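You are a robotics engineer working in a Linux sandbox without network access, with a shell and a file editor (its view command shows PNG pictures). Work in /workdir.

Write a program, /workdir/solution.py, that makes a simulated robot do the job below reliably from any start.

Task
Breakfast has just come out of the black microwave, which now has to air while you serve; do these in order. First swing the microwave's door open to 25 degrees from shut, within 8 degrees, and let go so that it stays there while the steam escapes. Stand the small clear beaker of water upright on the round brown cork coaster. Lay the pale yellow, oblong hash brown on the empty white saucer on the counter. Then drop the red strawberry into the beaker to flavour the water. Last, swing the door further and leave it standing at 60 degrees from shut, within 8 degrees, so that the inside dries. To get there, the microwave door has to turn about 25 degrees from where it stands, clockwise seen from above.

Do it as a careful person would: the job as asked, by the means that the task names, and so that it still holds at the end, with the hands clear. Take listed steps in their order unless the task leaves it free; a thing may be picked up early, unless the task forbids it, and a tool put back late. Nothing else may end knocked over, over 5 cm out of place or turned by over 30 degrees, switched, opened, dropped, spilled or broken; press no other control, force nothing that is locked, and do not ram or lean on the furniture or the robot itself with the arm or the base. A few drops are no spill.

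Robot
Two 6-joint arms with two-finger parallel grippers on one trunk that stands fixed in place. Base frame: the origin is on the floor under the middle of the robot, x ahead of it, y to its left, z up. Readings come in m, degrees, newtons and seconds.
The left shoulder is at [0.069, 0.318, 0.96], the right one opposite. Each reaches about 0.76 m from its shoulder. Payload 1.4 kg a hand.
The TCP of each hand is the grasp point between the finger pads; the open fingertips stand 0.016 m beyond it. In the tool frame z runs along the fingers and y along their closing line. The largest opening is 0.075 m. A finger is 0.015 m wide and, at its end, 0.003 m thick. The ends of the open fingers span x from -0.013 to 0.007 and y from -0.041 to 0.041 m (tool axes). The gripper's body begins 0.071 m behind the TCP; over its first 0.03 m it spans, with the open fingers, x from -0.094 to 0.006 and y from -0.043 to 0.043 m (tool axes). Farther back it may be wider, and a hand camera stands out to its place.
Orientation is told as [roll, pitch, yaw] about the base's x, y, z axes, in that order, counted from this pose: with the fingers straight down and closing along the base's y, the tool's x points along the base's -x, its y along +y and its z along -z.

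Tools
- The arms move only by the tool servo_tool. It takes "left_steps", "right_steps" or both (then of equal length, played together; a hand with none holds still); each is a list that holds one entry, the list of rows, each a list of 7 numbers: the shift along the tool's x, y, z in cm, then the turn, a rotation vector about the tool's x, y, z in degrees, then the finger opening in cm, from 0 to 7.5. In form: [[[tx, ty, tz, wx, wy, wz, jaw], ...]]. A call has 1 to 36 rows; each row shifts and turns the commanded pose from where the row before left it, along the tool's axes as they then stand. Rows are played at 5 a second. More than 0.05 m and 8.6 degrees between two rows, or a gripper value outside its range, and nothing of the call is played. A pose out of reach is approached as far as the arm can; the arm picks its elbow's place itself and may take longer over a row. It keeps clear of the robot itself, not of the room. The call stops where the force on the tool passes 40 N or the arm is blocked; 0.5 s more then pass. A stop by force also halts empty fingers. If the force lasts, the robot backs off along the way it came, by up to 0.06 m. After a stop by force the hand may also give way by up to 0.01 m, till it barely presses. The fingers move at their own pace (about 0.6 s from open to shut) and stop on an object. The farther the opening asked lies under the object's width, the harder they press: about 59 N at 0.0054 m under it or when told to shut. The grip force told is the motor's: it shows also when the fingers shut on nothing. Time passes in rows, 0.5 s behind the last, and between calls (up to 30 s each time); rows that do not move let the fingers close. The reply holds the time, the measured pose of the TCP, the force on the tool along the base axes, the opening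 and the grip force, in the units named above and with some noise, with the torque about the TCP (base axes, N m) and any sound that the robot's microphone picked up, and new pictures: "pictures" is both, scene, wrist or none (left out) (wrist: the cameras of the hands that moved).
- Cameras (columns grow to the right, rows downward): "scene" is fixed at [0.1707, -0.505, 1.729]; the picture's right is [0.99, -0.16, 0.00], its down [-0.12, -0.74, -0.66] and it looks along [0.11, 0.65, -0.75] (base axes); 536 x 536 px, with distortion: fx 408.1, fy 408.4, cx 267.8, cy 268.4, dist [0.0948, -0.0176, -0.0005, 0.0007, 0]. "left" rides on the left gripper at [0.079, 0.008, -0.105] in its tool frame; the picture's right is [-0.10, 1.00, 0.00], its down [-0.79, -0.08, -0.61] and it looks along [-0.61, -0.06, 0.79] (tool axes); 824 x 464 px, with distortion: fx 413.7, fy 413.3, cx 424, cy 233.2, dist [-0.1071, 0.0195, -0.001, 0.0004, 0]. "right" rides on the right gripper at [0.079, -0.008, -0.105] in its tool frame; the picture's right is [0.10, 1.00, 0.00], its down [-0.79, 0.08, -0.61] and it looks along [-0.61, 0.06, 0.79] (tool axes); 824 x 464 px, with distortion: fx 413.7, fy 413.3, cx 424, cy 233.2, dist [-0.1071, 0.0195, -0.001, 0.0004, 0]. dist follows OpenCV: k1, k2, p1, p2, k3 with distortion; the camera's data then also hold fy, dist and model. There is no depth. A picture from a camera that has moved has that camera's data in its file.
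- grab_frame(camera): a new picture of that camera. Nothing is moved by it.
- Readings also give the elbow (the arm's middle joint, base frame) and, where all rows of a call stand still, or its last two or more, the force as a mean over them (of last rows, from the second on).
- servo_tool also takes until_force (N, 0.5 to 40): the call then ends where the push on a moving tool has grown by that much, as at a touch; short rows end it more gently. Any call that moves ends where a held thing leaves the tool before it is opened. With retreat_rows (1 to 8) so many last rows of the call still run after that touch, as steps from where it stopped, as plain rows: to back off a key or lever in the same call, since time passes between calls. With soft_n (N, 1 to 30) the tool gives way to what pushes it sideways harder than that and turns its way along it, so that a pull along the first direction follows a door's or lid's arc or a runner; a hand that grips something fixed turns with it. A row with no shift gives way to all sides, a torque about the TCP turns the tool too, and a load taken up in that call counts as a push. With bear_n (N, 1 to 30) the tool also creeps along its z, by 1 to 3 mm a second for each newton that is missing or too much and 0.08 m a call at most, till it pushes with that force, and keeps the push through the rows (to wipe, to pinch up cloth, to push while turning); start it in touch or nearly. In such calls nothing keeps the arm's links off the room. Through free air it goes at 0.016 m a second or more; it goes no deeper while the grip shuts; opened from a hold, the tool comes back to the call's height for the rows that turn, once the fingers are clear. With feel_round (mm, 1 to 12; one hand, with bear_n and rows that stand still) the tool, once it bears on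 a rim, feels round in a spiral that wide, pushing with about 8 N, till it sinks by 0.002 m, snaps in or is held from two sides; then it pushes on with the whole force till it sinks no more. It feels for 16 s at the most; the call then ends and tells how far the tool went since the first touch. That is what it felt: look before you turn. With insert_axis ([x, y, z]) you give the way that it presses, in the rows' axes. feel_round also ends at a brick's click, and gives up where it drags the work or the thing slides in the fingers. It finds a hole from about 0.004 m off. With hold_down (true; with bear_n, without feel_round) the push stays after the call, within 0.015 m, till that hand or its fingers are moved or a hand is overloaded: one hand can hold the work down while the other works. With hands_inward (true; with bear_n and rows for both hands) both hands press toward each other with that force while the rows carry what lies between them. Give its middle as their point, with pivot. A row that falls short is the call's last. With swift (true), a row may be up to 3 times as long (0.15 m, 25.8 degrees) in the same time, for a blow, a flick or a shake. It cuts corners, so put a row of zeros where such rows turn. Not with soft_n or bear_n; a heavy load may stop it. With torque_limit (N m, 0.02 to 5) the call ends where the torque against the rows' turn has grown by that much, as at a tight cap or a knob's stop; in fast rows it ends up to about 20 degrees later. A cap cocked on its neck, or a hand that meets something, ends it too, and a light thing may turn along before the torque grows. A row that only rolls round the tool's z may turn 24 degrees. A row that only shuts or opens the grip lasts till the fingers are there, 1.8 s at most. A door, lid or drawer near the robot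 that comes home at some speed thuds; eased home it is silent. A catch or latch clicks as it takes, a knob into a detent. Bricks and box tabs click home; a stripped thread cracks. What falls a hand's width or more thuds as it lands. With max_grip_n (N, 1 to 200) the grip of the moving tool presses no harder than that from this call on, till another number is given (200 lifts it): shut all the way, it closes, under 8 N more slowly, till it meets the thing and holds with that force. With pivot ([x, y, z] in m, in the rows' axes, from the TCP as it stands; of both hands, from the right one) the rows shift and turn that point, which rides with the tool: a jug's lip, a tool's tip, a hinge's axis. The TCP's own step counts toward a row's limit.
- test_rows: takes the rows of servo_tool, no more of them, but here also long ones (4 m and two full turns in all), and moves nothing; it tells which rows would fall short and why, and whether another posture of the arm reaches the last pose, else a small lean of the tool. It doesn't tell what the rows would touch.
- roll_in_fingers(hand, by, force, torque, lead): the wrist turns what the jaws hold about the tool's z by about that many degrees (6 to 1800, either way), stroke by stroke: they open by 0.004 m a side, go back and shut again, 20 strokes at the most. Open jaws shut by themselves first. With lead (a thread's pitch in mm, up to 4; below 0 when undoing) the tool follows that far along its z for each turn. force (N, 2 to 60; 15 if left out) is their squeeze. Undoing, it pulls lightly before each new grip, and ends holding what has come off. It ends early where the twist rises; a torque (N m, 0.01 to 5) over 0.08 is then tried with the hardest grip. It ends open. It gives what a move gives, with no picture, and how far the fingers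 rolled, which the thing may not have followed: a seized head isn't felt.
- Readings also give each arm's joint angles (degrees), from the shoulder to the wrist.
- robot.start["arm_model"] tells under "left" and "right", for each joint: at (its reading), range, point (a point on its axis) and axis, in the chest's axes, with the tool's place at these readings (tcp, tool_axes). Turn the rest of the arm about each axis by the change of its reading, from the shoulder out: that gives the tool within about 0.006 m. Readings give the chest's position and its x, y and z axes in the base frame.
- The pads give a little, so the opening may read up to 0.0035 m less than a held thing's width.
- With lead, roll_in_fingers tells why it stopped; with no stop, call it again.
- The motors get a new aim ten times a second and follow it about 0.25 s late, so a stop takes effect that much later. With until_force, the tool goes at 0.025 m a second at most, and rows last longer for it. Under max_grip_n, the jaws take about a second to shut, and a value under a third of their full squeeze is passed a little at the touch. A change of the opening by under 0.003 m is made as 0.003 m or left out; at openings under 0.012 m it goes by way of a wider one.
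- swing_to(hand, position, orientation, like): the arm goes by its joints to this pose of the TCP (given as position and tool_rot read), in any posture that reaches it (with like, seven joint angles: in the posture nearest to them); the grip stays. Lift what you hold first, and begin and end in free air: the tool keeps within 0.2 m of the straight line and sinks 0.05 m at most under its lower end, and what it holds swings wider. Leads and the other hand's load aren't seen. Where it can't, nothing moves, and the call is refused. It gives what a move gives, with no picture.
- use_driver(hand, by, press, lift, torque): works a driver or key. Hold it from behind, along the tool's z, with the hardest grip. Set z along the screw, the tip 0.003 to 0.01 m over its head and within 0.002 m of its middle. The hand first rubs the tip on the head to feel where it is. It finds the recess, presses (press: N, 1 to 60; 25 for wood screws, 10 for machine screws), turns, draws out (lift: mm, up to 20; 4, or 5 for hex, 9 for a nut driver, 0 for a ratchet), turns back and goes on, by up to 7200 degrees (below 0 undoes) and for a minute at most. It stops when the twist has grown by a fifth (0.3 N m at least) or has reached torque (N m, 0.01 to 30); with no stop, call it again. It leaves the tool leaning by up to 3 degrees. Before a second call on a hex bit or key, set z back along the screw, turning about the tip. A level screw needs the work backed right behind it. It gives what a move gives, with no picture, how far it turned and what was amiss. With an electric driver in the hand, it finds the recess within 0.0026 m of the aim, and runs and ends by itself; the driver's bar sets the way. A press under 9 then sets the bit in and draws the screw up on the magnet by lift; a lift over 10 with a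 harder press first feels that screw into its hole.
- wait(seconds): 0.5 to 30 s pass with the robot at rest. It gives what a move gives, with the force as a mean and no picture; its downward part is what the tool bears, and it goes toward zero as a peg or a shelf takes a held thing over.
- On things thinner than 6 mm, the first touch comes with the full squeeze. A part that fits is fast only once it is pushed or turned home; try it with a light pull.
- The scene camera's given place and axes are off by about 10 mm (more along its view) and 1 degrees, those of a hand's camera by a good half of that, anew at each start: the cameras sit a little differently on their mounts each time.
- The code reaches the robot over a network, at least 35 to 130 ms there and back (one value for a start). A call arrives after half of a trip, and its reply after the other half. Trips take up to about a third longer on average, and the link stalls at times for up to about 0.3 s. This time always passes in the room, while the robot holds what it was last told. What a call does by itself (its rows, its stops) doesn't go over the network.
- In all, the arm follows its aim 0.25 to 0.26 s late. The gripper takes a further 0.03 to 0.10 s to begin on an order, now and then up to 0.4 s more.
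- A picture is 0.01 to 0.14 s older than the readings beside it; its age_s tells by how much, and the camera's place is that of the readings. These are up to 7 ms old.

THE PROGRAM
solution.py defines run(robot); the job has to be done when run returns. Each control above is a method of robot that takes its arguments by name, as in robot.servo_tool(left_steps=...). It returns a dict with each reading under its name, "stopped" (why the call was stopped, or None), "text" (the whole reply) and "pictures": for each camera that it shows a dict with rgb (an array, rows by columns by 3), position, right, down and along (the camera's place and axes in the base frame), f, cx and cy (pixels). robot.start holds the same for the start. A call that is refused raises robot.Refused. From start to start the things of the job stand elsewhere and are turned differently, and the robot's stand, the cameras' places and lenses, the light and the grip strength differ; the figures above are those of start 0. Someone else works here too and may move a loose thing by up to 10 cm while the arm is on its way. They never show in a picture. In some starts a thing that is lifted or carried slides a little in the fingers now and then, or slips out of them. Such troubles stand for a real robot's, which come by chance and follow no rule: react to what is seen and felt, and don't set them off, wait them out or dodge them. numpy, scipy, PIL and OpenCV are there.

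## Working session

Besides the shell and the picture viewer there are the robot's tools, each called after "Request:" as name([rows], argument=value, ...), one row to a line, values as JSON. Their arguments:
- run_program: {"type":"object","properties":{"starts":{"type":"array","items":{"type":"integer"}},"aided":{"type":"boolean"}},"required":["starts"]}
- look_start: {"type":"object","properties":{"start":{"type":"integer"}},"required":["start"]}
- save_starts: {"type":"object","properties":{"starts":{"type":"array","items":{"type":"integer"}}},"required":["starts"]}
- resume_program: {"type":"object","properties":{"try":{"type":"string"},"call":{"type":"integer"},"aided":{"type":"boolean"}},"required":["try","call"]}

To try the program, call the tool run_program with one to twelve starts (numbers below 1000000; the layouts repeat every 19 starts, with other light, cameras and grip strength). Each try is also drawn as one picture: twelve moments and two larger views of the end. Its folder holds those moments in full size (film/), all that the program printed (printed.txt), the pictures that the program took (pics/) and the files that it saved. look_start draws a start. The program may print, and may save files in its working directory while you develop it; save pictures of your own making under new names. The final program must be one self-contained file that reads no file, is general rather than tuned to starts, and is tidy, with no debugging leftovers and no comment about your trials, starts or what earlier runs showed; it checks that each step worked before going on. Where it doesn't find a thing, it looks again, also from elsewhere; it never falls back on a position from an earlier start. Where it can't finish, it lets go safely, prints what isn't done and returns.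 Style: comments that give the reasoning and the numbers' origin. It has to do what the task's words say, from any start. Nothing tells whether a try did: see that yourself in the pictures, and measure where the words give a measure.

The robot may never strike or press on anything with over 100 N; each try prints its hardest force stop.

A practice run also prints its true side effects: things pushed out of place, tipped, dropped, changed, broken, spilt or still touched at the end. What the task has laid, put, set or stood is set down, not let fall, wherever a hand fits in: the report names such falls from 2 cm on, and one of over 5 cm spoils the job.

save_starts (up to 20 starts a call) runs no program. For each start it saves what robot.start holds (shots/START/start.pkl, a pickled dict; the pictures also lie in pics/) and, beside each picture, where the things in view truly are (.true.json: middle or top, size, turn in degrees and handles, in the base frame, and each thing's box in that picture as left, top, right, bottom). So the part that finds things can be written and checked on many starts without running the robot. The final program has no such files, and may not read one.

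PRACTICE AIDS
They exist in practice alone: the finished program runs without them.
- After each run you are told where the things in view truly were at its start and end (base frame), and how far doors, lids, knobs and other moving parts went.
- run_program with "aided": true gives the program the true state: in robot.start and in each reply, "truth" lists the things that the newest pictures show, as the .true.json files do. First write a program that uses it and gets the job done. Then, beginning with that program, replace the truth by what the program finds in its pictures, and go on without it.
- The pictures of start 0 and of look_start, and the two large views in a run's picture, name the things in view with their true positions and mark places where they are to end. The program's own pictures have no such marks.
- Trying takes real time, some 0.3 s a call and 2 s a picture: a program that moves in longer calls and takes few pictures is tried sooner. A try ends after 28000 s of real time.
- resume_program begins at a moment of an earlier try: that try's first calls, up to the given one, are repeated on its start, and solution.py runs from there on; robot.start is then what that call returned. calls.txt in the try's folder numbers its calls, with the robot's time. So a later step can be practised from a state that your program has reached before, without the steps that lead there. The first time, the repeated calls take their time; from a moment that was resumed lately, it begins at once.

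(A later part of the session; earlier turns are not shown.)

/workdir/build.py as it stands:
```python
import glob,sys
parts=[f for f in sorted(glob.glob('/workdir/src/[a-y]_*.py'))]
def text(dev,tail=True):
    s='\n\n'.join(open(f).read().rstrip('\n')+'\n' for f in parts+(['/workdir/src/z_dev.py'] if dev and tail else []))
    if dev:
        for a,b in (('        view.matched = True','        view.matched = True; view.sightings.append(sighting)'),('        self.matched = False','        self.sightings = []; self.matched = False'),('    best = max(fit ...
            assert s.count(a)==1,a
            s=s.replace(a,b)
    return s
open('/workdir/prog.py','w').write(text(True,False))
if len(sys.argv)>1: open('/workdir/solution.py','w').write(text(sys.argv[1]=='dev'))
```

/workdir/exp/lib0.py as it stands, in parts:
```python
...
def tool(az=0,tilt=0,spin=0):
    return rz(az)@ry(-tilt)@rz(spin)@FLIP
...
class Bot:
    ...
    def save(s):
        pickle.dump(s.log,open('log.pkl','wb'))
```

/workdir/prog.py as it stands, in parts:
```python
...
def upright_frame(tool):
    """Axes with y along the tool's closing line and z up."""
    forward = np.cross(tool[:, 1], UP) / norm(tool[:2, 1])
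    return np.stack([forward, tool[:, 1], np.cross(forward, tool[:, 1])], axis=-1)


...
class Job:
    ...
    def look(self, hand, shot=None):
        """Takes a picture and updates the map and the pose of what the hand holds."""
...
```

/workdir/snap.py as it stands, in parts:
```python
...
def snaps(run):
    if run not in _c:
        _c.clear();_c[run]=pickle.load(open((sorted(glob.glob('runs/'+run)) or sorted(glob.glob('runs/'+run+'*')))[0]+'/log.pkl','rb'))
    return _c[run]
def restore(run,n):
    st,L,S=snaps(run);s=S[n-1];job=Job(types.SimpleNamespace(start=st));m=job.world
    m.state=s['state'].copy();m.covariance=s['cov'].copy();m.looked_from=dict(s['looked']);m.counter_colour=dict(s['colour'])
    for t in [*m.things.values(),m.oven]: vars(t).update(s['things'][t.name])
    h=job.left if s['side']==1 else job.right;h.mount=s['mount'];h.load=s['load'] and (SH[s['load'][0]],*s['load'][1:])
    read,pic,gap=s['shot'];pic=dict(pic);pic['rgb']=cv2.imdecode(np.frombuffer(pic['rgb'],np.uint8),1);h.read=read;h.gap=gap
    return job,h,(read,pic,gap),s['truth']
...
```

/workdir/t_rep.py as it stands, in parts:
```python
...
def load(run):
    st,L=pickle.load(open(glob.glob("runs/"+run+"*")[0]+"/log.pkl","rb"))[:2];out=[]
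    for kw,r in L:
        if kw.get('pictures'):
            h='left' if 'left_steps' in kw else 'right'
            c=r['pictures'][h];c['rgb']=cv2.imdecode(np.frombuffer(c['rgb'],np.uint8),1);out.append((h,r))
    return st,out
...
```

```bash
cd /workdir && ls runs | tail -20; d=$(ls -d runs/025*5703*); grep -n "leant" $d/log.txt | cut -c1-400; n=$(grep -n "leant" $d/log.txt | head -1 | cut -d: -f1); sed -n $((n-22)),$((n+22))p $d/log.txt | cut -c1-260; cat src/z_dev.py
```

```text
024_start3810
024_start3811
024_start3813
024_start3816
024_start3817
024_start3818
025_start5701
025_start5703
025_start5706
025_start5711
025_start5712
025_start5714
025_start5715
025_start5718
026_start12
026_start1904
026_start3811
026_start5706
026_start5711
026_start5715
159: #105 t206.7 l n1 jaw0.0 [0.3999 0.3297 0.8876] err [ 2.6 -0.8  5.1] 0.8 F [-2.1, -3.5, 4.5] gap 0.052 5.4   the left wrist leant on something, up to 5 N
160: #106 t207.5 l n1 jaw0.0 [0.3998 0.3296 0.8874] err [ 2.5 -0.9  4.9] 1.0 F [-0.5, -3.0, 6.1] gap 0.052 5.2   the left wrist leant on something, up to 5 N
162: #108 t209.2 l n1 jaw0.0 [0.3997 0.3297 0.8866] err [ 2.4 -0.8  4.1] 1.0 F [-0.3, -3.4, 7.6] gap 0.052 5.6   the left forearm leant on something, up to 4 N
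164: #109 t210.8 l n4 jaw0.0 [0.4001 0.3296 0.8819] err [ 2.8 -0.8  7.4] 1.5 F [-6.1, -5.1, 6.3] gap 0.0524 4.8   the left forearm leant on something, up to 11 N
166: #110 t211.8 l n2 jaw6.3 [0.3977 0.3308 0.8751] err [0.4 0.4 0.6] 0.5 F [-3.3, -4.5, 5.8] gap 0.0634 0.0   the left forearm leant on something, up to 16 N
167: #111 t213.8 l n7 jaw6.3 [0.3755 0.3258 0.8899] err [-12.8 -16.7 -17.3] 3.8 F [-3.5, -11.1, -9.2] gap 0.0634 0.3   the left forearm leant on something, up to 19 N
168: #112 t215.1 l n2 jaw7.5 [0.3744 0.3253 0.8909] err [-13.9 -17.2 -16.3] 3.9 F [-1.9, -8.6, -8.4] gap 0.075 0.1   the left forearm leant on something, up to 17 N
170: #113 t215.9 l n1 jaw7.5 [0.3745 0.3254 0.8909] err [-13.8 -17.1 -16.3] 3.9 F [-3.7, -9.3, -7.8] gap 0.075 0.0   the left forearm leant on something, up to 13 N
174: #114 t220.4 l n31 jaw7.5 [0.3777 0.3249 0.8972] err [ 58.7 272.5 -17.8] 125.4 F [-1.8, -2.8, -1.1] gap 0.075 0.0  stopped in row 3 (left hand): the arm was blocked; the commanded pose is now the measured one the left forearm leant on something, up to 20 N / stops so far: 1 / stopped in row 3 (left hand): the arm was blocked; the commanded pose is now the measured one
 #89 t176.5 l n1 jaw6.0 [0.4906 0.1864 0.8638] err [-2.  -0.3  0.7] 0.9 F [1.7, 0.7, 1.2] gap 0.0598 0.2 {'max_grip_n': 200}  
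 #90 t177.3 l n1 jaw5.4 [0.4918 0.1863 0.8639] err [-0.8 -0.4  0.8] 0.6 F [1.9, -0.3, 1.8] gap 0.0547 0.1 {'max_grip_n': 200}  
 #91 t178.3 l n1 jaw6.0 [0.4916 0.1865 0.8636] err [-1.  -0.2  0.5] 0.7 F [-0.6, 0.0, 1.4] gap 0.0596 0.0 {'max_grip_n': 200}  
 #92 t179.4 l n1 jaw5.4 [0.4927 0.1868 0.8634] err [0.1 0.1 0.3] 0.5 F [-0.9, 0.5, 0.7] gap 0.0538 0.4 {'max_grip_n': 200}  
 #93 t180.4 l n1 jaw5.9 [0.4926 0.1865 0.8633] err [-0.  -0.2  0.2] 0.5 F [-3.5, 1.3, 0.1] gap 0.0587 0.0 {'max_grip_n': 200}  
 #94 t181.3 l n1 jaw5.3 [0.4926 0.1866 0.8633] err [-0.  -0.1  0.2] 0.5 F [-4.0, 1.3, 0.5] gap 0.053 1.9 {'max_grip_n': 200}  
 #95 t182.1 l n1 jaw5.8 [0.4927 0.1866 0.8633] err [ 0.1 -0.1  0.2] 0.5 F [-3.7, 0.4, 0.2] gap 0.0581 0.1 {'max_grip_n': 200}  
 #96 t183.2 l n1 jaw5.2 [0.4927 0.1866 0.8633] err [ 0.1 -0.1  0.2] 0.5 F [-4.4, 0.2, 0.2] gap 0.0527 3.4 {'max_grip_n': 200}  
 #97 t184.2 l n2 jaw0.0 [0.4927 0.1866 0.8633] err [ 0.1 -0.1  0.2] 0.5 F [-3.5, 0.5, 0.8] gap 0.0528 3.9 {'max_grip_n': 1.54}  
>> set_down 
 #98 t186.1 l n6 jaw0.0 [0.4894 0.1875 0.88  ] err [-3.4  0.8 -8.3] 1.4 F [0.3, -0.8, -3.2] gap 0.0527 3.1   
 #99 t186.9 l n1 jaw0.0 [0.4929 0.187  0.8874] err [ 0.1  0.3 -0.9] 0.3 F [2.3, 0.0, -1.9] gap 0.0527 3.8   
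SETTLE 9.0 1.0 load
 #100 t187.8 l n1 jaw0.0 [0.4929 0.187  0.8874] err [ 0.1  0.3 -0.9] 0.3 F [3.0, -0.5, -1.1] gap 0.0527 3.7   
LOOK 23 l lev 0.8507 door 24.2 coas v0.3 s1.00 f0.9 x0| beak v0.4 s0.93 f-0.2 x2|  HELD hash brown [-3.1 -0.2 22.6] rot [  7.  -5. 100.] v0.7 s0.74 true []
 #101 t200.9 l n36 jaw0.0 [0.4151 0.2886 0.926 ] err [ 16.3 -37.4  22. ] 13.1 F [-4.5, -1.0, -1.4] gap 0.0521 6.1   
 #102 t202.5 l n5 jaw0.0 [0.3975 0.3265 0.9044] err [-1.3  0.5  0.4] 0.4 F [-2.1, -1.5, -1.2] gap 0.052 5.4   
SETTLE 1.5 1.5 load
 #103 t203.3 l n1 jaw0.0 [0.3975 0.3265 0.9043] err [-1.3  0.5  0.3] 0.5 F [-1.1, -1.8, 0.1] gap 0.052 5.7   
LOOK 24 l lev 0.8503 door 24.2 sauc v0.5 s1.00 f1.3 x5|  HELD hash brown [-2.1 -1.  22.7] rot [ 10.  -4. 134.] v0.7 s0.60 true []
>> let_go 
 #104 t205.9 l n7 jaw0.0 [0.4001 0.3296 0.8879] err [ 2.8 -0.9  5.4] 0.8 F [-1.2, -1.4, 2.1] gap 0.052 5.3   
 #105 t206.7 l n1 jaw0.0 [0.3999 0.3297 0.8876] err [ 2.6 -0.8  5.1] 0.8 F [-2.1, -3.5, 4.5] gap 0.052 5.4   the left wrist leant on something, up to 5 N
 #106 t207.5 l n1 jaw0.0 [0.3998 0.3296 0.8874] err [ 2.5 -0.9  4.9] 1.0 F [-0.5, -3.0, 6.1] gap 0.052 5.2   the left wrist leant on something, up to 5 N
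 #107 t208.4 l n1 jaw0.0 [0.3997 0.3298 0.8869] err [ 2.4 -0.7  4.4] 1.1 F [-1.5, -4.8, 6.0] gap 0.052 4.8   
 #108 t209.2 l n1 jaw0.0 [0.3997 0.3297 0.8866] err [ 2.4 -0.8  4.1] 1.0 F [-0.3, -3.4, 7.6] gap 0.052 5.6   the left forearm leant on something, up to 4 N
SETTLE 6.1 4.8 load
 #109 t210.8 l n4 jaw0.0 [0.4001 0.3296 0.8819] err [ 2.8 -0.8  7.4] 1.5 F [-6.1, -5.1, 6.3] gap 0.0524 4.8   the left forearm leant on something, up to 11 N
JAW 0.063 left true [0.4021 0.3356 0.8924] h125 t26 lean-1 z-level 0.0421
 #110 t211.8 l n2 jaw6.3 [0.3977 0.3308 0.8751] err [0.4 0.4 0.6] 0.5 F [-3.3, -4.5, 5.8] gap 0.0634 0.0   the left forearm leant on something, up to 16 N
 #111 t213.8 l n7 jaw6.3 [0.3755 0.3258 0.8899] err [-12.8 -16.7 -17.3] 3.8 F [-3.5, -11.1, -9.2] gap 0.0634 0.3   the left forearm leant on something, up to 19 N
 #112 t215.1 l n2 jaw7.5 [0.3744 0.3253 0.8909] err [-13.9 -17.2 -16.3] 3.9 F [-1.9, -8.6, -8.4] gap 0.075 0.1   the left forearm leant on something, up to 17 N
>> confirm 
 #113 t215.9 l n1 jaw7.5 [0.3745 0.3254 0.8909] err [-13.8 -17.1 -16.3] 3.9 F [-3.7, -9.3, -7.8] gap 0.075 0.0   the left forearm leant on something, up to 13 N
LOOK 25 l lev 0.8504 door 24.2 hash v1.0 s0.91 f1.0 x6|  
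>> pick_up strawberry
PLAN strawberry 1.5 left [180   0  30  10   0]
 #114 t220.4 l n31 jaw7.5 [0.3777 0.3249 0.8972] err [ 58.7 272.5 -17.8] 125.4 F [-1.8, -2.8, -1.1] gap 0.075 0.0  stopped in row 3 (left hand): the arm was blocked; the commanded pose is now the measured one the left forearm leant on something, up to 20 N / s
!! pick_up the left arm was stopped: stopped in row 3 (left hand): the arm was blocked; the commanded pose is now the measured one
>> pick_up strawberry
PLAN strawberry 2.1 left [  0  24 -10   0   0]
 #115 t257.4 l n32 jaw7.5 [0.3316 0.0612 0.919 ] err [-0.3  1.9  0.7] 0.6 F [-5.3, 6.7, -2.6] gap 0.075 0.0   stops so far: 1
 #116 t258.6 l n2 jaw5.5 [0.3324 0.0605 0.9199] err [0.5 1.2 1.6] 0.4 F [-2.0, 2.2, -0.5] gap 0.055 0.0 {'max_grip_n': 200}  stops so far: 1
 #117 t259.5 l n1 jaw5.5 [0.3324 0.0605 0.9199] err [0.5 1.2 1.6] 0.4 F [-1.5, 1.4, 0.2] gap 0.055 0.1   stops so far: 1
LOOK 26 l lev 0.8507 door 24.2 coas v0.5 s1.00 f1.0 x0| stra v1.0 s0.97 f0.9 x1| beak v0.8 s0.96 f0.8 x9|  
# ------------------------------------------------------------ development logging (not final)
import pickle, time, traceback
np.set_printoptions(precision=4, suppress=True, linewidth=200)
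_LOG = []; _SNAP = []; _F = None; _T = {}; _N = [0]; _JOB = []
_NAME = {'cork coaster': COASTER, 'side saucer': SAUCER, 'hash brown': HASH_BROWN, 'strawberry': STRAWBERRY, 'water beaker': BEAKER}
def _log(*a):
    print(*a, file=_F, flush=True)
def _pic(c): return dict(c, rgb=cv2.imencode('.png', np.array(c['rgb']))[1].tobytes())
def _pack(r): return dict(r, pictures={k: _pic(c) for k, c in (r.get('pictures') or {}).items()})
class _Proxy:
    def __init__(s, r): s.r = r; s.start = r.start; s.Refused = r.Refused; s.n = 0; s.note(r.start)
    def note(s, r):
        for t in r.get('truth') or []: _T[t['name']] = t
    def servo_tool(s, **kw):
        h = 'left' if 'left_steps' in kw else 'right'; rows = np.array(kw[h + '_steps'][0])
        r = s.r.servo_tool(**kw); s.n += 1; s.note(r); _LOG.append((kw, _pack(r)))
        extra = [l for l in r['text'].split('\n') if 'reach' in l or not l.startswith(('left', 'right', 'time', 'chest', 'truth'))]
        hand = [x for x in _JOB[0].hands if x.name == h][0]
        p = np.array(r[h + '_position'])
        _log(' #%d t%.1f %s n%d jaw%.1f' % (s.n, r['time'], h[0], len(rows), rows[-1, 6]), p, 'err', ((p - hand.wanted[0]) * 1000).round(1), '%.1f' % np.degrees(norm(turn_between(hand.wanted[1], Rotation.from_euler('xyz', r[h + '_tool_rot'], degrees=True).as_matrix() @ FINGERS_DOWN))), 'F', r[h + '_force'], 'gap', r[h + '_finger_gap'], r[h + '_grip_force'],
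             {k: v for k, v in kw.items() if 'steps' not in k and k != 'pictures'} or '', r['stopped'] or '', ' / '.join(extra)[:200])
        return r
def _draw(view, m, held):
    im = np.array(view.picture['rgb']).copy()
    for sh in [t.shape for t in m.standing()] + ([HANDLE, DOOR] if m.oven.known else []):
        P = m.points(sh)
        if view.depth(P).min() > .02: cv2.polylines(im, [(cv2.convexHull(view.project(P).astype(np.float32)) * 16).astype(np.int32)], True, (0, 255, 255), 1, cv2.LINE_AA, 4)
    for s in view.sightings + held:
        for e in getattr(s, 'edges', []): cv2.circle(im, tuple(int(x) for x in e * 16), 20, (255, 0, 255) if s in held else (0, 255, 0), -1, cv2.LINE_AA, 4)
    cv2.drawContours(im, cv2.findContours((view.free < .5).astype('uint8'), cv2.RETR_LIST, cv2.CHAIN_APPROX_SIMPLE)[0], -1, (255, 0, 0), 1)
    cv2.putText(im, str(_N[0]), (5, 25), 0, .9, (255, 255, 0), 2)
    cv2.imwrite('ov_%02d.jpg' % _N[0], im[..., ::-1], [1, 88])
_look = Job.look
def _look2(self, hand, shot=None):
    m = self.world; shot = shot or hand.photograph()
    _SNAP.append(dict(state=m.state.copy(), cov=m.covariance.copy(), things={t.name: {k: v for k, v in vars(t).items() if k != 'shape'} for t in [*m.things.values(), m.oven]}, looked=dict(m.looked_from), colour=dict(m.counter_colour),
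                      side=hand.side, mount=hand.mount, load=hand.load and (hand.load[0].name, *hand.load[1:]), shot=(shot[0], _pic(shot[1]), shot[2]), truth=dict(_T)))
    view = _look(self, hand, shot); _N[0] += 1
    held = [view.held] if hasattr(view, 'held') else []
    _draw(view, m, held)
    err = {sh: ((m.place(sh)[:2] - _T[n]['centre'][:2] - (about_z(_T[n]['yaw'])[:2, 0] * .0046 if sh is STRAWBERRY else 0)) * 1000).round().astype(int).tolist() for n, sh in _NAME.items() if n in _T}
    _log('LOOK', _N[0], hand.name[0], 'lev %.4f door %.1f' % (m.level, m.door_angle), ' '.join('%s v%.1f s%.2f f%.1f x%.0f%s|' % (s.shape.name[:4], s.visible, s.support, s.filled, s.surprise, err.get(s.shape, '')) for s in view.sightings),
         'LOST ' + str([t.name for t in m.things.values() if not t.known]) if not all(t.known for t in m.things.values()) else '',
         'HELD %s %s rot %s %s' % (hand.load[0].name, (hand.load[1] * 1000).round(1), np.degrees(turn_between(np.eye(3), hand.pose[1] @ hand.load[2])).round(), 'v%.1f s%.2f true %s' % (held[0].visible, held[0].support, [((np.array(_T[n]['centre']) - hand.pose[0] - hand.pose[1] @ (hand.load[1] + hand.load[2] @ (sh.points.min(0) + sh.points.max(0)) / 2)) * 1000).round() for n, sh in _NAME.items() if sh is hand.load[0] and n in _T])) if hand.load else '')
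    view.sightings = []; view.__dict__.pop('held', None)
    return view
Job.look = _look2
def _wrap(cls, name, show=lambda a: ''):
    f = getattr(cls, name)
    def g(self, *a, **k):
        _log('>>', name, show(a))
        try: return f(self, *a, **k)
        except Trouble as t: _log('!!', name, t); raise
    setattr(cls, name, g)
for _n in ('pull_door', 'set_down', 'let_go', 'inspect', 'see_door', 'look_around', 'put_aside', 'recover', 'confirm'): _wrap(Job, _n)
_wrap(Job, 'pick_up', lambda a: a[0].name)
_ib = Map.in_beaker
def _ib2(self, view):
    r = _ib(self, view); _log('RED %.3f' % view.redness); return r
Map.in_beaker = _ib2
_sj = Hand.set_jaw
def _sj2(self, o, **k):
    if o == 0 or self.jaw == 0:
        p, R = self.pose; y = R[:, 1]
        _log('JAW', o, self.name, 'true', p, 'h%.0f t%.0f lean%.0f' % (np.degrees(np.arctan2(-y[0], y[1])), np.degrees(np.arccos(-R[2, 2])), np.degrees(np.arcsin(y[2]))), 'z-level %.4f' % (p[2] - self.world.level))
    return _sj(self, o, **k)
Hand.set_jaw = _sj2
_init = Job.__init__
def _init2(self, robot):
    _init(self, robot); _JOB[:] = [self]
Job.__init__ = _init2
_run = run
def run(robot):
    global _F
    _F = open('log.txt', 'w'); _LOG.clear(); _SNAP.clear(); _N[0] = 0; _T.clear(); t0 = time.time()
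    try: _run(_Proxy(robot))
    except Exception:
        _log(traceback.format_exc()); print('CRASH', traceback.format_exc()[-300:])
    finally:
        pickle.dump((_pack(robot.start), _LOG, _SNAP), open('log.pkl', 'wb')); _log('END %.0fs' % (time.time() - t0)); _F.close()
_st = Hand.settle
def _st2(self, *a, **k):
    o = norm(self.read[0] - self.wanted[0])
    try: _st(self, *a, **k)
    finally: _log('SETTLE %.1f %.1f' % (o * 1000, norm(self.read[0] - self.wanted[0]) * 1000), 'load' if self.load else '')
Hand.settle = _st2
_gp = Job.grasp_plans
def _gp2(self, shape):
    p = _gp(self, shape); _log('PLAN', shape.name, *(('%.1f' % p[0][0], p[0][1].name, p[0][2]) if p else ('NONE',))); return p
Job.grasp_plans = _gp2
```

```bash
cd /workdir && sed -n 330,500p src/b_vision.py
```

```text
        windows = np.lib.stride_tricks.sliding_window_view

        def drop_in(image, weights):  # five lines side by side average the grain away
            profile = np.mean([view.sample(image, lines + k * tangents[:, None])
                               for k in (-3, -1.5, 0, 1.5, 3)], axis=0)
            return windows(profile, 17, axis=1) @ np.concatenate([weights, [0], -weights])

        if self.by_colour:
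            drop = drop_in(view.score(self.shape), STEP_WEIGHTS)
        else:  # the gains make 7 % in brightness or 4 % in hue the faintest edge
            drops = [drop_in(channel, SHARP_WEIGHTS) for channel in view.channels]
            drop = norm(np.stack(drops, axis=-1) * [3.5, 6, 6])
        clear = windows(view.sample(self.free, lines), 17, axis=1).min(axis=-1) > 0.99
        steps = steps[8:-8]
        peak = clear[:, :-2] & clear[:, 2:] & (drop[:, 1:-1] >= np.maximum(drop[:, :-2], drop[:, 2:]))
        # Of several edges the nearer one counts for more.
        merit = np.minimum(drop[:, 1:-1], 0.8) * peak * np.exp(-0.5 * (steps[1:-1] / search) ** 2)
        row, best = np.arange(self.SAMPLES), merit.argmax(axis=1) + 1
        before, top, after = drop[row, best - 1], drop[row, best], drop[row, best + 1]
        offset = steps[best] + 0.25 * (before - after) / np.minimum(before - 2 * top + after, -1e-6)
        seen = clear[:, 2 * search]
        found = seen & (merit.max(axis=1) > 0) & (top > 0.25)
        self.visible = seen.mean()
        self.local, self.normals = local[found], normals[found]
        self.edges = (pixels + offset[:, None] * normals)[found]
        depth = np.median(view.depth(local @ self.axes.T + self.position))
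        self.tolerance = 0.5 + self.shape.rough * view.picture["f"] / max(depth, 0.04)  # pixels
        return found.sum() >= 6

    def convincing(self, visible, support):
        if not self.by_colour:  # edges alone say less, so more of them have to fit
            return self.visible >= visible and self.support >= (1 + support) / 2
        return self.visible >= visible and self.support >= support and self.filled > 0.4


def upright_frame(tool):
    """Axes with y along the tool's closing line and z up."""
    forward = np.cross(tool[:, 1], UP) / norm(tool[:2, 1])
    return np.stack([forward, tool[:, 1], np.cross(forward, tool[:, 1])], axis=-1)


def hanging_food(view, tcp, tool, shape, position, axes):
    """The held food's position and axes in the tool, given the last ones."""
    # It can slide along the pads and swing about the closing line. A small outline says
    # little about the distance, so it is held to the shorter way that it can slide: the
    # berry sinks, the flat hash brown moves along, or else it is lost.
    along, sinking = (0.004, 0.0015) if shape is HASH_BROWN else (0.0007, 0.005)
    spread, frame = np.array([along, 0.001, sinking, 0.01, 0.15, 0.15]), upright_frame(tool)
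    # A fit finds it from about 0.008 off, so some are begun where it would have slid to.
    slides = (0, 0.01, -0.01) if shape is HASH_BROWN else (0,)
    fits = [Sighting(view, shape, tcp + tool @ position + slide * frame[:, 0], tool @ axes, spread,
                     frame=frame, reach=reach) for slide in slides for reach in (10, 24)]
    for slid in fits[2:]:  # a slide is believed only if it fits clearly better
        slid.merit -= 0.08
    best = max(fits, key=lambda sighting: sighting.merit)
    return ((best.position - tcp) @ tool, tool.T @ best.axes) if best.convincing(0.25, 0.55) else (position, axes)


def edge_directions(view):
    """Cosine and sine of twice the direction of the edges; near 0 where there is none."""
    down, right = np.gradient(cv2.GaussianBlur(np.float32(view.rgb), (0, 0), 1.0), axis=(0, 1))
    cosine, sine, strength = (cv2.GaussianBlur(product.sum(axis=-1), (0, 0), 1.5) for product in (
        down ** 2 - right ** 2, -2 * right * down, right ** 2 + down ** 2))
    return [part / (strength + 3) * view.free for part in (cosine, sine)]  # the grain gives about 3


def hanging_beaker(view, tcp, tool, position, axes):
    """The held beaker's position and axes in the tool, given the last ones.

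    It may have slid down between the pads, and swung about them. Glass is full of faint
    edges, so a guess counts by how well the edges run along its curves: the water's
    surface (always level), the rim, the near half of the foot and the two sides.
    """
    frame, directions = upright_frame(tool), edge_directions(view)
    foot, rim, share = ring(0.024, 0.001, 32), ring(0.0285, 0.080, 32), np.linspace(0, 0.75, 10)[:, None]
    glass = [rim, foot[8:24], *(foot[k] * (1 - share) + rim[k] * share for k in (8, 23))]
    up = frame.T @ tool @ axes[:, 2]
    swing = np.degrees(np.arctan2(up[0], up[2]))
    # A guess is the TCP's place in the beaker's axes, and the swing from upright.
    last = np.append(-(tool @ position) @ frame @ about_y(swing), swing)

    def merit(guesses):
        back = np.swapaxes(frame @ about_y(guesses[:, 3]), 1, 2)
        curves = [ring(0.0248, 0, 32) @ frame.T + WATER_LEVEL * back[:, 2:], *(part @ back for part in glass)]
        total = 0
        for weight, curve in zip((0.35, 0.25, 0.2, 0.1, 0.1), curves):
            pixels = view.project(tcp + curve - guesses[:, None, :3] @ back)
            steps = np.gradient(pixels, axis=1)
            twice = 2 * np.arctan2(steps[..., 1], steps[..., 0])
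            along = sum(view.sample(image, pixels) * wave(twice)
                        for image, wave in zip(directions, (np.cos, np.sin)))
            total = total + weight * np.average(along, axis=1, weights=norm(steps))
        # It stays between the pads, and a change is believed only if it fits clearly better.
        changed = np.minimum(abs(guesses - last) / [0.005, 1, 0.005, 6], 1) @ [0.01, 0, 0.01, 0.04]
        return total - 0.04 * (guesses[:, 0] / 0.01) ** 2 - changed

    random = np.random.default_rng(0)
    guesses = np.concatenate([random.uniform([-0.012, 0, 0.048, -36], [0.012, 0, 0.082, 36], (12000, 4)),
                              last + random.normal(0, [0.002, 0, 0.002, 1], (500, 4))])
    for kept, spread in ((400, 1), (200, 0.7), (100, 0.5), (40, 0.3)):  # the best are varied ever less
        guesses = guesses[np.argsort(-merit(guesses))[:kept]]
        varied = np.repeat(guesses, 10, axis=0)
        guesses = np.concatenate([guesses, random.normal(varied, spread * np.array([0.0012, 0.0006, 0.0012, 2.5]))])
    merits = merit(guesses)
    if merits.max() < 0.45:  # the beaker gives 0.55 to 0.8
        return position, axes
    *pinch, angle = guesses[merits.argmax()]
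    return -tool.T @ frame @ about_y(angle) @ pinch, about_y(angle - swing) @ axes


def likely_places(view, shape, level):
    """Up to three places on the worktop where a patch has the shape's colour and size."""
    step = 0.003
    x = np.arange(WORKTOP[0] - 0.1, WORKTOP[1] + 0.1, step)
    y = np.arange(WORKTOP[2] - 0.1, WORKTOP[3] + 0.1, step)
    part = shape.parts[0]
    height = level + part[part[:, 1] > 0.98 * part[:, 1].max(), 2].mean()  # where it is widest
    plane = np.stack(grid(x, y, [height]), axis=-1).reshape(len(x), len(y), 3)
    pixels = view.project(plane)
    free = view.sample(view.free, pixels) * (view.depth(plane) > 0.04)
    score = view.sample(view.score(shape), pixels) * free
    away = norm(np.moveaxis(np.mgrid[-30:31, -30:31], 0, -1)) * step

    def mean_over(region):
        kernel = (region / region.sum()).astype(np.float32)
        share = cv2.filter2D(free.astype(np.float32), -1, kernel)
        return cv2.filter2D(score.astype(np.float32), -1, kernel) / np.maximum(share, 0.3), share

    inner, share = mean_over(away < 0.8 * part[:, 1].max())
    outer, _ = mean_over(abs(away - norm(part[:, :2]).max() - 0.0115) < 0.0065)
    contrast = (inner - np.maximum(outer, -0.3)) * ramp(share, 0.3, 0.8) * (inner > 0.25)
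    on_top = ((plane[..., 0] > WORKTOP[0]) & (plane[..., 0] < WORKTOP[1])
              & (plane[..., 1] > WORKTOP[2]) & (plane[..., 1] < WORKTOP[3]))
    peaks = on_top & (contrast > 0.25) & (contrast == ndimage.maximum_filter(contrast, 15))
    places = plane[peaks][np.argsort(-contrast[peaks])[:3]]
    # An oblong thing gives a flat peak, so each place is drawn to the middle of its patch.
    for place in places if shape is HASH_BROWN else ():
        for _ in range(4):
            place[:] = plane[(norm(plane - place) < shape.radius) & (score > 0.25)].mean(axis=0)
    return places * [1, 1, 0] + level * UP


def bar_merit(view, hinges, axes):
    """How well each pose of the door shows the handle, a bright upright bar on black."""
    places = hinges + axes @ HANDLE_AT
    sideways = np.cross(UP, places - view.camera[0])
    sideways = 2.2 * HANDLE_RADIUS * sideways / norm(sideways)[:, None]
    along = np.linspace(HANDLE_FOOT + 0.004, HANDLE_TOP - 0.004, 14)
    heights = np.concatenate([along, [HANDLE_FOOT - 0.008, HANDLE_TOP + 0.008]])
    bar = places[:, None] + heights[:, None] * UP
    score = view.score(HANDLE)
    middle, left, right = (view.sample(score, view.project(bar + k * sideways[:, None]))
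                           for k in (0, 1, -1))
    seen = view.sample(view.free, view.project(bar)) * (view.depth(bar) > 0.04)
    ridge = np.clip(middle - np.maximum(left, right), 0, 0.5) * seen
    # The bar must be there all along its length, and must stop at its ends.
    present = ridge[:, :-2].sum(axis=1) / np.maximum(seen[:, :-2].sum(axis=1), 10)
    return present - 0.2 * ridge[:, -2:].sum(axis=1)


def front_merit(view, hinges):
    """How well each place of the shut door shows the oven's front around the handle."""
    def blackness(x, y, z):  # from -0.5 to 0.5, and 0 where nothing is seen
        pixels = view.project(hinges[:, None] + np.stack(grid(x, y, z), axis=-1))
        return ((view.sample(view.score(DOOR), pixels) - 0.5) * view.sample(view.free, pixels)).mean(axis=1)

    # The distance shows at the foot: black above, the bright counter before it.
    along = np.linspace(-0.47, -0.05, 11)
    foot = 1 + blackness([0], along, [0.03]) - blackness([-0.025], along, [0])
    # The black control panel to its right tells the handle from a strip of wall beside the oven.
    return foot * (blackness([0], np.linspace(-0.48, -0.38, 6), [0.03, 0.07, 0.11]) > 0.15)
```

```bash
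cd /workdir && cat tmp_a.py; cat snap.py; ls runs/025_start5703/ runs/025_start5703/film | head -80
```

```text
from snap import *
np.set_printoptions(precision=3,suppress=True,linewidth=200)
st,L,S=snaps('025_start5703')
job,h,v,T=redo('025_start5703',24);w=job.world;print('hinge',w.pose(OVEN)[0],w.heading(w.oven))
for i in (103,104,108,109,110,111,113,114):
    r=L[i-1][1];h.note(r);p,R=h.pose
    c,rad=arm_spheres(1,p[None],R[None],h.gap)
    hinge,ax=w.pose(OVEN);loc=(c[0]-hinge)@ax
    d=[box_distance(loc,*b)-rad for b in FURNITURE[:3]]+[box_distance(loc@about_z(-w.door_angle),*DOOR_BOX)-rad]
    print(i,r['left_joint angles'],'model',h.joints(p[None],R[None])[0].round(0),[(round(x.min(),3),int(x.argmin())-len(rad)) for x in d])
print(c[0,-16:-4],rad[-16:-4]);print(L[110][1]['text'][-400:])
"""restore the map before a logged look and redo the look with the present code"""
import sys,glob,types
from dev import *
from prog import *
import prog
NAME={'cork coaster':COASTER,'side saucer':SAUCER,'hash brown':HASH_BROWN,'strawberry':STRAWBERRY,'water beaker':BEAKER}
SH={s.name:s for s in LOOSE_THINGS}
_c={}
def snaps(run):
    if run not in _c:
        _c.clear();_c[run]=pickle.load(open((sorted(glob.glob('runs/'+run)) or sorted(glob.glob('runs/'+run+'*')))[0]+'/log.pkl','rb'))
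    return _c[run]
def restore(run,n):
    st,L,S=snaps(run);s=S[n-1];job=Job(types.SimpleNamespace(start=st));m=job.world
    m.state=s['state'].copy();m.covariance=s['cov'].copy();m.looked_from=dict(s['looked']);m.counter_colour=dict(s['colour'])
    for t in [*m.things.values(),m.oven]: vars(t).update(s['things'][t.name])
    h=job.left if s['side']==1 else job.right;h.mount=s['mount'];h.load=s['load'] and (SH[s['load'][0]],*s['load'][1:])
    read,pic,gap=s['shot'];pic=dict(pic);pic['rgb']=cv2.imdecode(np.frombuffer(pic['rgb'],np.uint8),1);h.read=read;h.gap=gap
    return job,h,(read,pic,gap),s['truth']
def redo(run,n):
    job,h,shot,T=restore(run,n);v=job.look(h,shot);return job,h,v,T
def g(a,k=150,o=60): return np.clip(a*k+o,0,255).astype('uint8')
def desc(v): return ' '.join('%s v%.1f s%.2f f%.1f x%.0f|'%(s.shape.name[:4],s.visible,s.support,s.filled,s.surprise) for s in v.sightings)
def dots(v,ss,im=None):
    im=np.array(v.picture['rgb']).copy() if im is None else np.dstack([im]*3)
    for s in ss:
        for part in s.shape.parts: cv2.polylines(im,[(cv2.convexHull(v.project(part@s.axes.T+s.position).astype(np.float32))*16).astype(np.int32)],True,(0,255,255),1,cv2.LINE_AA,4)
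        for e in getattr(s,'edges',[]): cv2.circle(im,tuple(int(x) for x in e*16),24,(0,255,0),-1,cv2.LINE_AA,4)
    return im
def held_err(job,h,T):
    sh,p,A=h.load;n=[k for k in NAME if NAME[k] is sh][0]
    return ((np.array(T[n]['centre'])-h.pose[0]-h.pose[1]@(p+A@(sh.points.min(0)+sh.points.max(0))/2))*1000).round()
def replay(run,upto,survey=8):
    """the job with its clutter after look upto (map taken from the log's snapshots)"""
    S=snaps(run)[2];views=[];job=None
    for n in range(1,upto+1):
        j,h,shot,T=restore(run,n)
        if job is not None and job.room.clutter: j.room.clutter=job.room.clutter;j.room.clutter.world=j.world
        job=j;v=job.look(h,shot);views.append(v)
        if n==survey:
            w=job.world;job.room.clutter=Clutter(w);state=w.state.copy()
            for slots in w.arm_slots.values(): state[slots[-6:]]=0
            for u in views:
                # views refer to their own map
                u.camera=u.camera_at(state);job.room.clutter.carve(u)
    h.other.read=listed(PARKING[h.other.name])[0]
    return job,h,v,T
runs/025_start5703/:
calls.txt
film
film.png
log.pkl
log.txt
ov_01.jpg
ov_02.jpg
ov_03.jpg
ov_04.jpg
ov_05.jpg
ov_06.jpg
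ov_07.jpg
ov_08.jpg
ov_09.jpg
ov_10.jpg
ov_11.jpg
ov_12.jpg
ov_13.jpg
ov_14.jpg
ov_15.jpg
ov_16.jpg
ov_17.jpg
ov_18.jpg
ov_19.jpg
ov_20.jpg
ov_21.jpg
ov_22.jpg
ov_23.jpg
ov_24.jpg
ov_25.jpg
ov_26.jpg
ov_27.jpg
ov_28.jpg
ov_29.jpg
ov_30.jpg
ov_31.jpg
ov_32.jpg
ov_33.jpg
pics
printed.txt
solution.py

runs/025_start5703/film:
00_0s.png
01_16s.png
02_33s.png
03_51s.png
04_67s.png
05_87s.png
06_120s.png
07_144s.png
08_176s.png
09_212s.png
10_288s.png
11_330s.png
```

```bash
cd /workdir && python build.py && python tmp_a.py; python -c "
from PIL import Image
im=Image.open('runs/025_start5703/film/09_212s.png');print(im.size);im.resize((im.size[0]*2,im.size[1]*2),Image.LANCZOS).save('v/a.png')"
```

```text
hinge [0.482 0.819 0.85 ] -0.6221547580073936
103 [-17.8, 8.7, 0.0, 116.5, 49.6, 77.0, 108.8] model [-18.   9. 116.  50.  77. 109.] [(np.float64(0.027), -12), (np.float64(0.026), -24), (np.float64(0.159), -11), (np.float64(0.018), -22)]
104 [-22.3, 11.9, 0.0, 120.3, 41.8, 68.2, 100.2] model [-22.  12. 120.  42.  68. 100.] [(np.float64(0.032), -12), (np.float64(0.033), -12), (np.float64(0.178), -12), (np.float64(-0.001), -15)]
108 [-22.6, 12.0, 0.0, 120.6, 41.4, 67.7, 99.7] model [-23.  12. 121.  41.  68. 100.] [(np.float64(0.033), -12), (np.float64(0.033), -12), (np.float64(0.179), -12), (np.float64(-0.002), -15)]
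109 [-22.8, 12.6, 0.0, 121.5, 39.8, 67.1, 99.7] model [-23.  13. 121.  40.  67. 100.] [(np.float64(0.033), -12), (np.float64(0.032), -12), (np.float64(0.183), -12), (np.float64(-0.003), -15)]
110 [-22.7, 13.2, 0.0, 121.9, 39.4, 68.3, 99.7] model [-23.  13. 122.  39.  68. 100.] [(np.float64(0.033), -12), (np.float64(0.032), -12), (np.float64(0.19), -12), (np.float64(-0.002), -15)]
111 [-23.5, 10.6, 0.0, 120.9, 47.9, 68.2, 96.6] model [-24.  11. 121.  48.  68.  97.] [(np.float64(0.047), -12), (np.float64(0.044), -12), (np.float64(0.186), -12), (np.float64(-0.007), -11)]
113 [-23.5, 10.5, 0.0, 120.8, 48.2, 68.2, 96.7] model [-24.  11. 121.  48.  68.  97.] [(np.float64(0.048), -12), (np.float64(0.045), -12), (np.float64(0.185), -12), (np.float64(-0.007), -11)]
114 [-23.2, 10.0, 0.0, 119.8, 49.0, 68.1, 96.6] model [-23.  10. 120.  49.  68.  97.] [(np.float64(0.047), -12), (np.float64(0.039), -24), (np.float64(0.179), -12), (np.float64(-0.005), -11)]
[[0.334 0.409 1.003]
 [0.326 0.424 1.041]
 [0.367 0.359 1.025]
 [0.385 0.332 1.039]
 [0.404 0.304 1.052]
 [0.381 0.45  1.043]
 [0.325 0.424 1.115]
 [0.29  0.407 1.146]
 [0.255 0.391 1.176]
 [0.22  0.375 1.207]
 [0.186 0.359 1.237]
 [0.117 0.327 1.22 ]] [0.036 0.036 0.022 0.022 0.029 0.04  0.04  0.036 0.036 0.036 0.036 0.045]
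que: [0.05, -0.04, -0.03]
right_finger_gap: 0.075
right_grip_force: 0.0
right_joint angles: [16.7, -26.2, 0.0, 109.8, 75.9, 94.1, 2.2]
right_elbow: [-0.033, -0.3281, 1.1968]
left joints allow a turn about the tool's z of: [230.0, -20.0]
the left forearm leant on something, up to 19 N
chest position: [-0.0, -0.0002, 0.96]
chest axes: [[1.0, 0.0, 0.0001], [0.0, 1.0, 0.0003], [-0.0001, -0.0003, 1.0]]
(640, 400)
```

View /workdir/v/a.png

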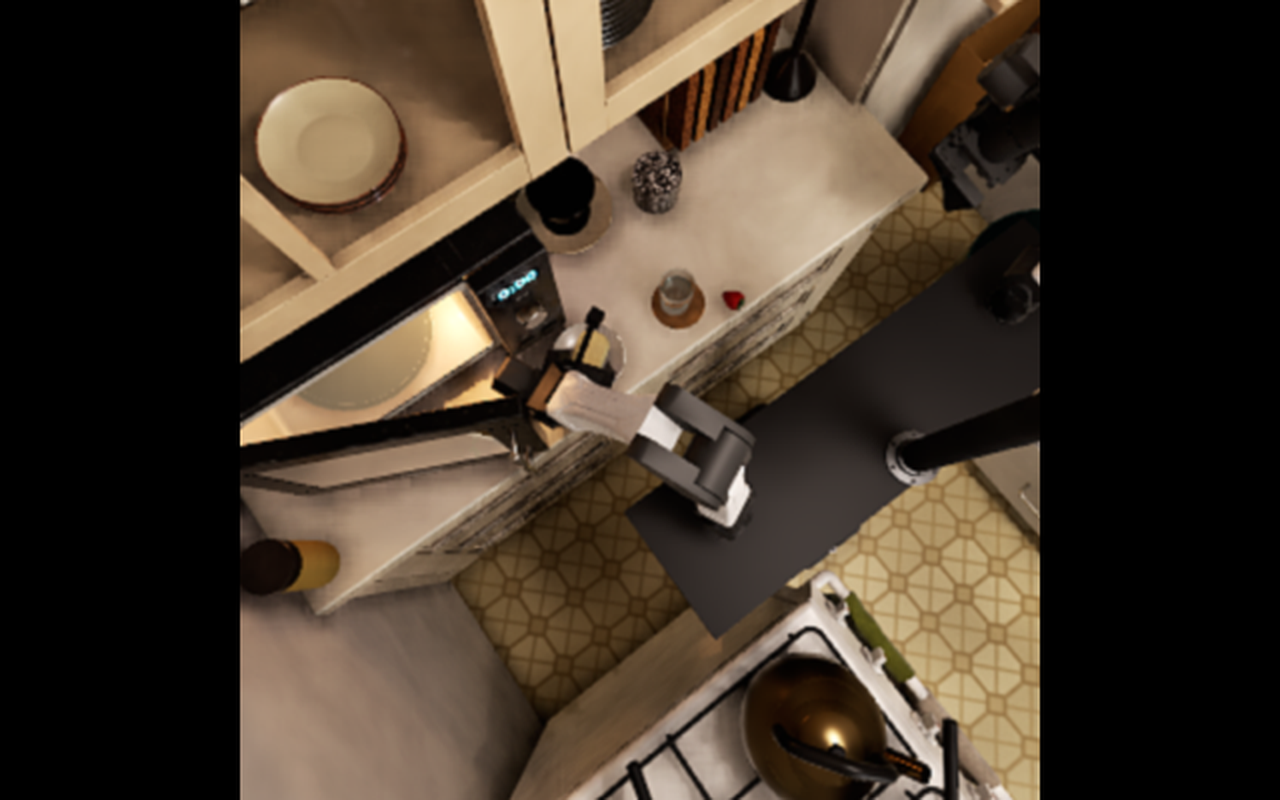

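```bash
cd /workdir && grep -l leant runs/*/log.txt; cat > tmp_a.py <<'E'
from snap import *
import os
np.set_printoptions(precision=1,suppress=True,linewidth=200)
for d in sorted(glob.glob('runs/02[0-5]_*')):
    if not os.path.exists(d+'/log.pkl'): continue
    run=d[5:]
    try: st,L,S=snaps(run)
    except Exception as e: continue
    out=[]
    for n,s in enumerate(S,1):
        if s['load'] and s['load'][0]=='hash brown':
            job,h,shot,T=restore(run,n);tcp,tool=h.pose;f=upright_frame(tool)
            def sw(load):
                up=f.T@tool@load[2][:,2];return np.degrees(np.arctan2(up[0],up[2]))
            a=h.load;v=job.look(h,shot);b=h.load
            dp=f.T@tool@(b[1]-a[1])*1000
            out.append('%d: sw %.0f>%.0f d[%.0f %.0f] s%.2f'%(n,sw(a),sw(b),dp[0],dp[2],v.held.support))
    print(run[:3],run[9:],' | '.join(out))
E
python tmp_a.py; python - <<'E'
import pickle,glob
st,L,S=pickle.load(open(sorted(glob.glob('runs/026_start12'))[0]+'/log.pkl','rb'))
print([t for t in st['truth'] if 'hash' in t['name']])
E
```

```text
runs/025_start5703/log.txt
021 1 25: sw 0>-2 d[3 -2] s0.94 | 26: sw -0>-2 d[1 -1] s0.80
021 12 20: sw -1>-3 d[3 -3] s0.64 | 21: sw 0>-2 d[-1 -1] s0.81
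021 14 20: sw -0>-6 d[1 -2] s0.72 | 21: sw -1>1 d[1 -3] s0.93
021 15 23: sw -0>-4 d[0 -2] s0.84 | 24: sw -1>-2 d[1 -3] s0.95
021 6 23: sw -0>-6 d[-1 -3] s0.84 | 24: sw -0>-3 d[1 -2] s0.80
022 1900 20: sw -0>-4 d[2 -2] s0.82 | 21: sw 0>1 d[-0 0] s0.67
022 1902 20: sw 0>-0 d[1 -0] s0.70 | 21: sw -0>-11 d[5 -2] s0.72
022 1903 23: sw -0>-1 d[-1 -0] s0.98 | 24: sw 0>-3 d[2 -3] s0.64
022 1904 22: sw -0>-5 d[2 -2] s0.86 | 23: sw 0>1 d[1 -3] s0.96
022 1905 20: sw -0>-0 d[-1 0] s0.80 | 21: sw -0>-4 d[1 -5] s0.82
022 1909 21: sw -0>-0 d[0 0] s0.54 | 22: sw 0>-2 d[1 -2] s0.69
023 1907 20: sw 0>0 d[0 0] s0.48 | 21: sw 1>-2 d[2 -2] s0.74
024 3808 20: sw 0>-2 d[1 -0] s0.66 | 21: sw 0>2 d[0 -0] s0.74
024 3810 23: sw -0>-0 d[0 0] s0.40 | 24: sw 0>0 d[0 0] s0.29
024 3811 20: sw 0>-1 d[4 -1] s0.78 | 21: sw 0>1 d[-2 1] s1.00
024 3813 20: sw 0>0 d[0 0] s0.49 | 21: sw -0>-1 d[0 0] s0.70
024 3816 21: sw 0>-3 d[1 0] s0.76 | 22: sw -0>-0 d[1 -1] s0.69
024 3817 20: sw -0>-2 d[3 -1] s0.65 | 21: sw -0>-3 d[1 -3] s0.89
024 3818 22: sw -0>2 d[-1 -1] s0.72 | 23: sw -0>-2 d[0 -1] s0.68
025 5701 20: sw -0>-3 d[2 -3] s0.85 | 21: sw 0>-1 d[1 -1] s0.80
025 5703 23: sw -1>-7 d[1 -3] s0.74 | 24: sw -0>-9 d[-1 0] s0.60
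025 5706 23: sw -0>2 d[2 1] s0.56 | 28: sw 0>-6 d[2 -1] s0.93 | 33: sw -0>0 d[-0 -1] s0.72 | 34: sw -0>-1 d[1 0] s0.80
025 5711 46: sw 1>0 d[4 1] s0.88 | 47: sw -0>-4 d[1 1] s0.92
025 5712 20: sw -0>-0 d[-0 0] s0.74 | 21: sw 0>-1 d[1 -2] s0.69 | 22: sw -2>-4 d[3 -3] s0.81 | 23: sw -4>-5 d[1 -1] s0.75 | 24: sw -0>-2 d[2 -2] s0.92 | 29: sw 1>0 d[-1 -1] s0.78 | 30: sw -0>-3 d[3 -3] s1.00 | 31: sw -3>-4 d[0 -0] s0.96 | 32: sw 0>-0 d[0 -0] s0.98 | 37: sw -0>-2 d[3 -1] s0.83 | 38: sw -0>-1 d[3 -1] s0.78
025 5714 20: sw -0>1 d[-1 -0] s0.70 | 21: sw -0>-2 d[1 -2] s0.81
025 5715 25: sw 0>-2 d[1 -1] s0.77 | 26: sw -0>2 d[1 -0] s0.62
025 5718 24: sw 0>3 d[-1 0] s0.68 | 25: sw 0>-3 d[1 -2] s0.92
[{'name': 'hash brown', 'centre': [0.482, 0.18, 0.858], 'size': [0.08, 0.054, 0.016], 'yaw': -90.0, 'tilt': 0, 'foot_top_z': [0.85, 0.866]}]
```

```bash
cd /workdir && sed -n 262,329p src/b_vision.py; cat build.py | head -40
```

```text
    SAMPLES = 64

    def __init__(self, view, shape, position, axes, spread, hidden=0, frame=np.eye(3),
                 reach=12, by_colour=True):
        self.view, self.shape, self.by_colour = view, shape, by_colour
        self.position, self.axes = position, axes
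        self.free = view.free * (1 - hidden)
        self.visible = self.support = self.filled = self.merit = 0.0
        self.local = np.zeros((0, 3))
        middle = shape.seen.mean(axis=0)
        if view.depth(position + axes @ middle) < 0.04:
            return
        change = np.zeros(6)

        def pose(change):
            step = change * spread
            turned = turn(frame @ step[3:]) @ axes
            return position + frame @ step[:3] + (axes - turned) @ middle, turned

        def misfit(change):
            off = self.residuals(*pose(change)) / self.tolerance
            return np.concatenate([np.sign(off) * np.sqrt(np.log1p(off ** 2)), change])  # Cauchy's loss

        for search in (reach, reach * 2 // 3, 5, 4):
            if not self.find_edges(search):
                return
            change = least_squares(misfit, change, max_nfev=12).x
            self.position, self.axes = pose(change)
        off = abs(self.residuals(self.position, self.axes)) / self.tolerance
        self.merit = np.exp(-off ** 2).sum() / self.SAMPLES
        good = off < 2
        self.local, self.edges, self.normals = self.local[good], self.edges[good], self.normals[good]
        self.support = good.sum() / (self.visible * self.SAMPLES)
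        inside = view.cover(shape.seen @ self.axes.T + self.position) * self.free
        self.filled = (view.score(shape) * inside).sum() / max(inside.sum(), 1)

    def residuals(self, position, axes, camera=None):
        """Pixels from the model's outline to the edges found, along the outline's normals."""
        pixels = self.view.project(self.local @ axes.T + position, camera)
        off = dot(pixels - self.edges, self.normals)
        # How thick the bar looks depends on what it mirrors, so only its length tells its distance.
        return off - off.mean() if self.shape is HANDLE else off

    def outline(self, points, count):
        """Evenly spaced points of a part's outline: model points, pixels and outward normals."""
        view = self.view
        corners = view.project(points @ self.axes.T + self.position)
        hull = cv2.convexHull(corners.astype(np.float32), returnPoints=False).ravel()
        hull = np.append(hull, hull[0])
        sides = np.diff(corners[hull], axis=0)
        # The bar's short ends get a fifth of its points.
        along = np.append(0, np.cumsum(norm(sides) ** (0.7 if self.shape is HANDLE else 1) + 1e-9))
        at = (np.arange(count) + 0.5) / count * along[-1]
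        side = np.searchsorted(along, at) - 1
        share = ((at - along[side]) / np.diff(along)[side])[:, None]
        local = points[hull[side]] * (1 - share) + points[hull[side + 1]] * share
        pixels = view.project(local @ self.axes.T + self.position)
        normals = sides[side][:, ::-1] * [1, -1] / (norm(sides[side])[:, None] + 1e-9)
        return local, pixels, normals * np.sign(dot(normals, pixels - pixels.mean(axis=0)).sum())

    def find_edges(self, search):
        """Looks across the outline, search pixels either way, for the drop in the colour score."""
        view = self.view
        outlines = [self.outline(part, self.SAMPLES // len(self.shape.parts)) for part in self.shape.parts]
        local, pixels, normals = map(np.concatenate, zip(*outlines))
        steps = np.arange(-search - 4, search + 4.1, 0.5)
        tangents = normals[:, ::-1] * [1, -1]
        lines = pixels[:, None] + steps[:, None] * normals[:, None]
import glob,sys
parts=[f for f in sorted(glob.glob('/workdir/src/[a-y]_*.py'))]
def text(dev,tail=True):
    s='\n\n'.join(open(f).read().rstrip('\n')+'\n' for f in parts+(['/workdir/src/z_dev.py'] if dev and tail else []))
    if dev:
        for a,b in (('        view.matched = True','        view.matched = True; view.sightings.append(sighting)'),('        self.matched = False','        self.sightings = []; self.matched = False'),('    best = max(fits,','    view.held = best = max(fits,'),('    merits = merit(guesses)','    merits = merit(guesses); view.held = type("S", (), dict(visible=1, support=merits.max()))'),('        surprise = weights','        sighting.surprise = surprise = weights'),('        share = (red * water)','        view.redness = share = (red * water)')):
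            assert s.count(a)==1,a
            s=s.replace(a,b)
    return s
open('/workdir/prog.py','w').write(text(True,False))
if len(sys.argv)>1: open('/workdir/solution.py','w').write(text(sys.argv[1]=='dev'))
```

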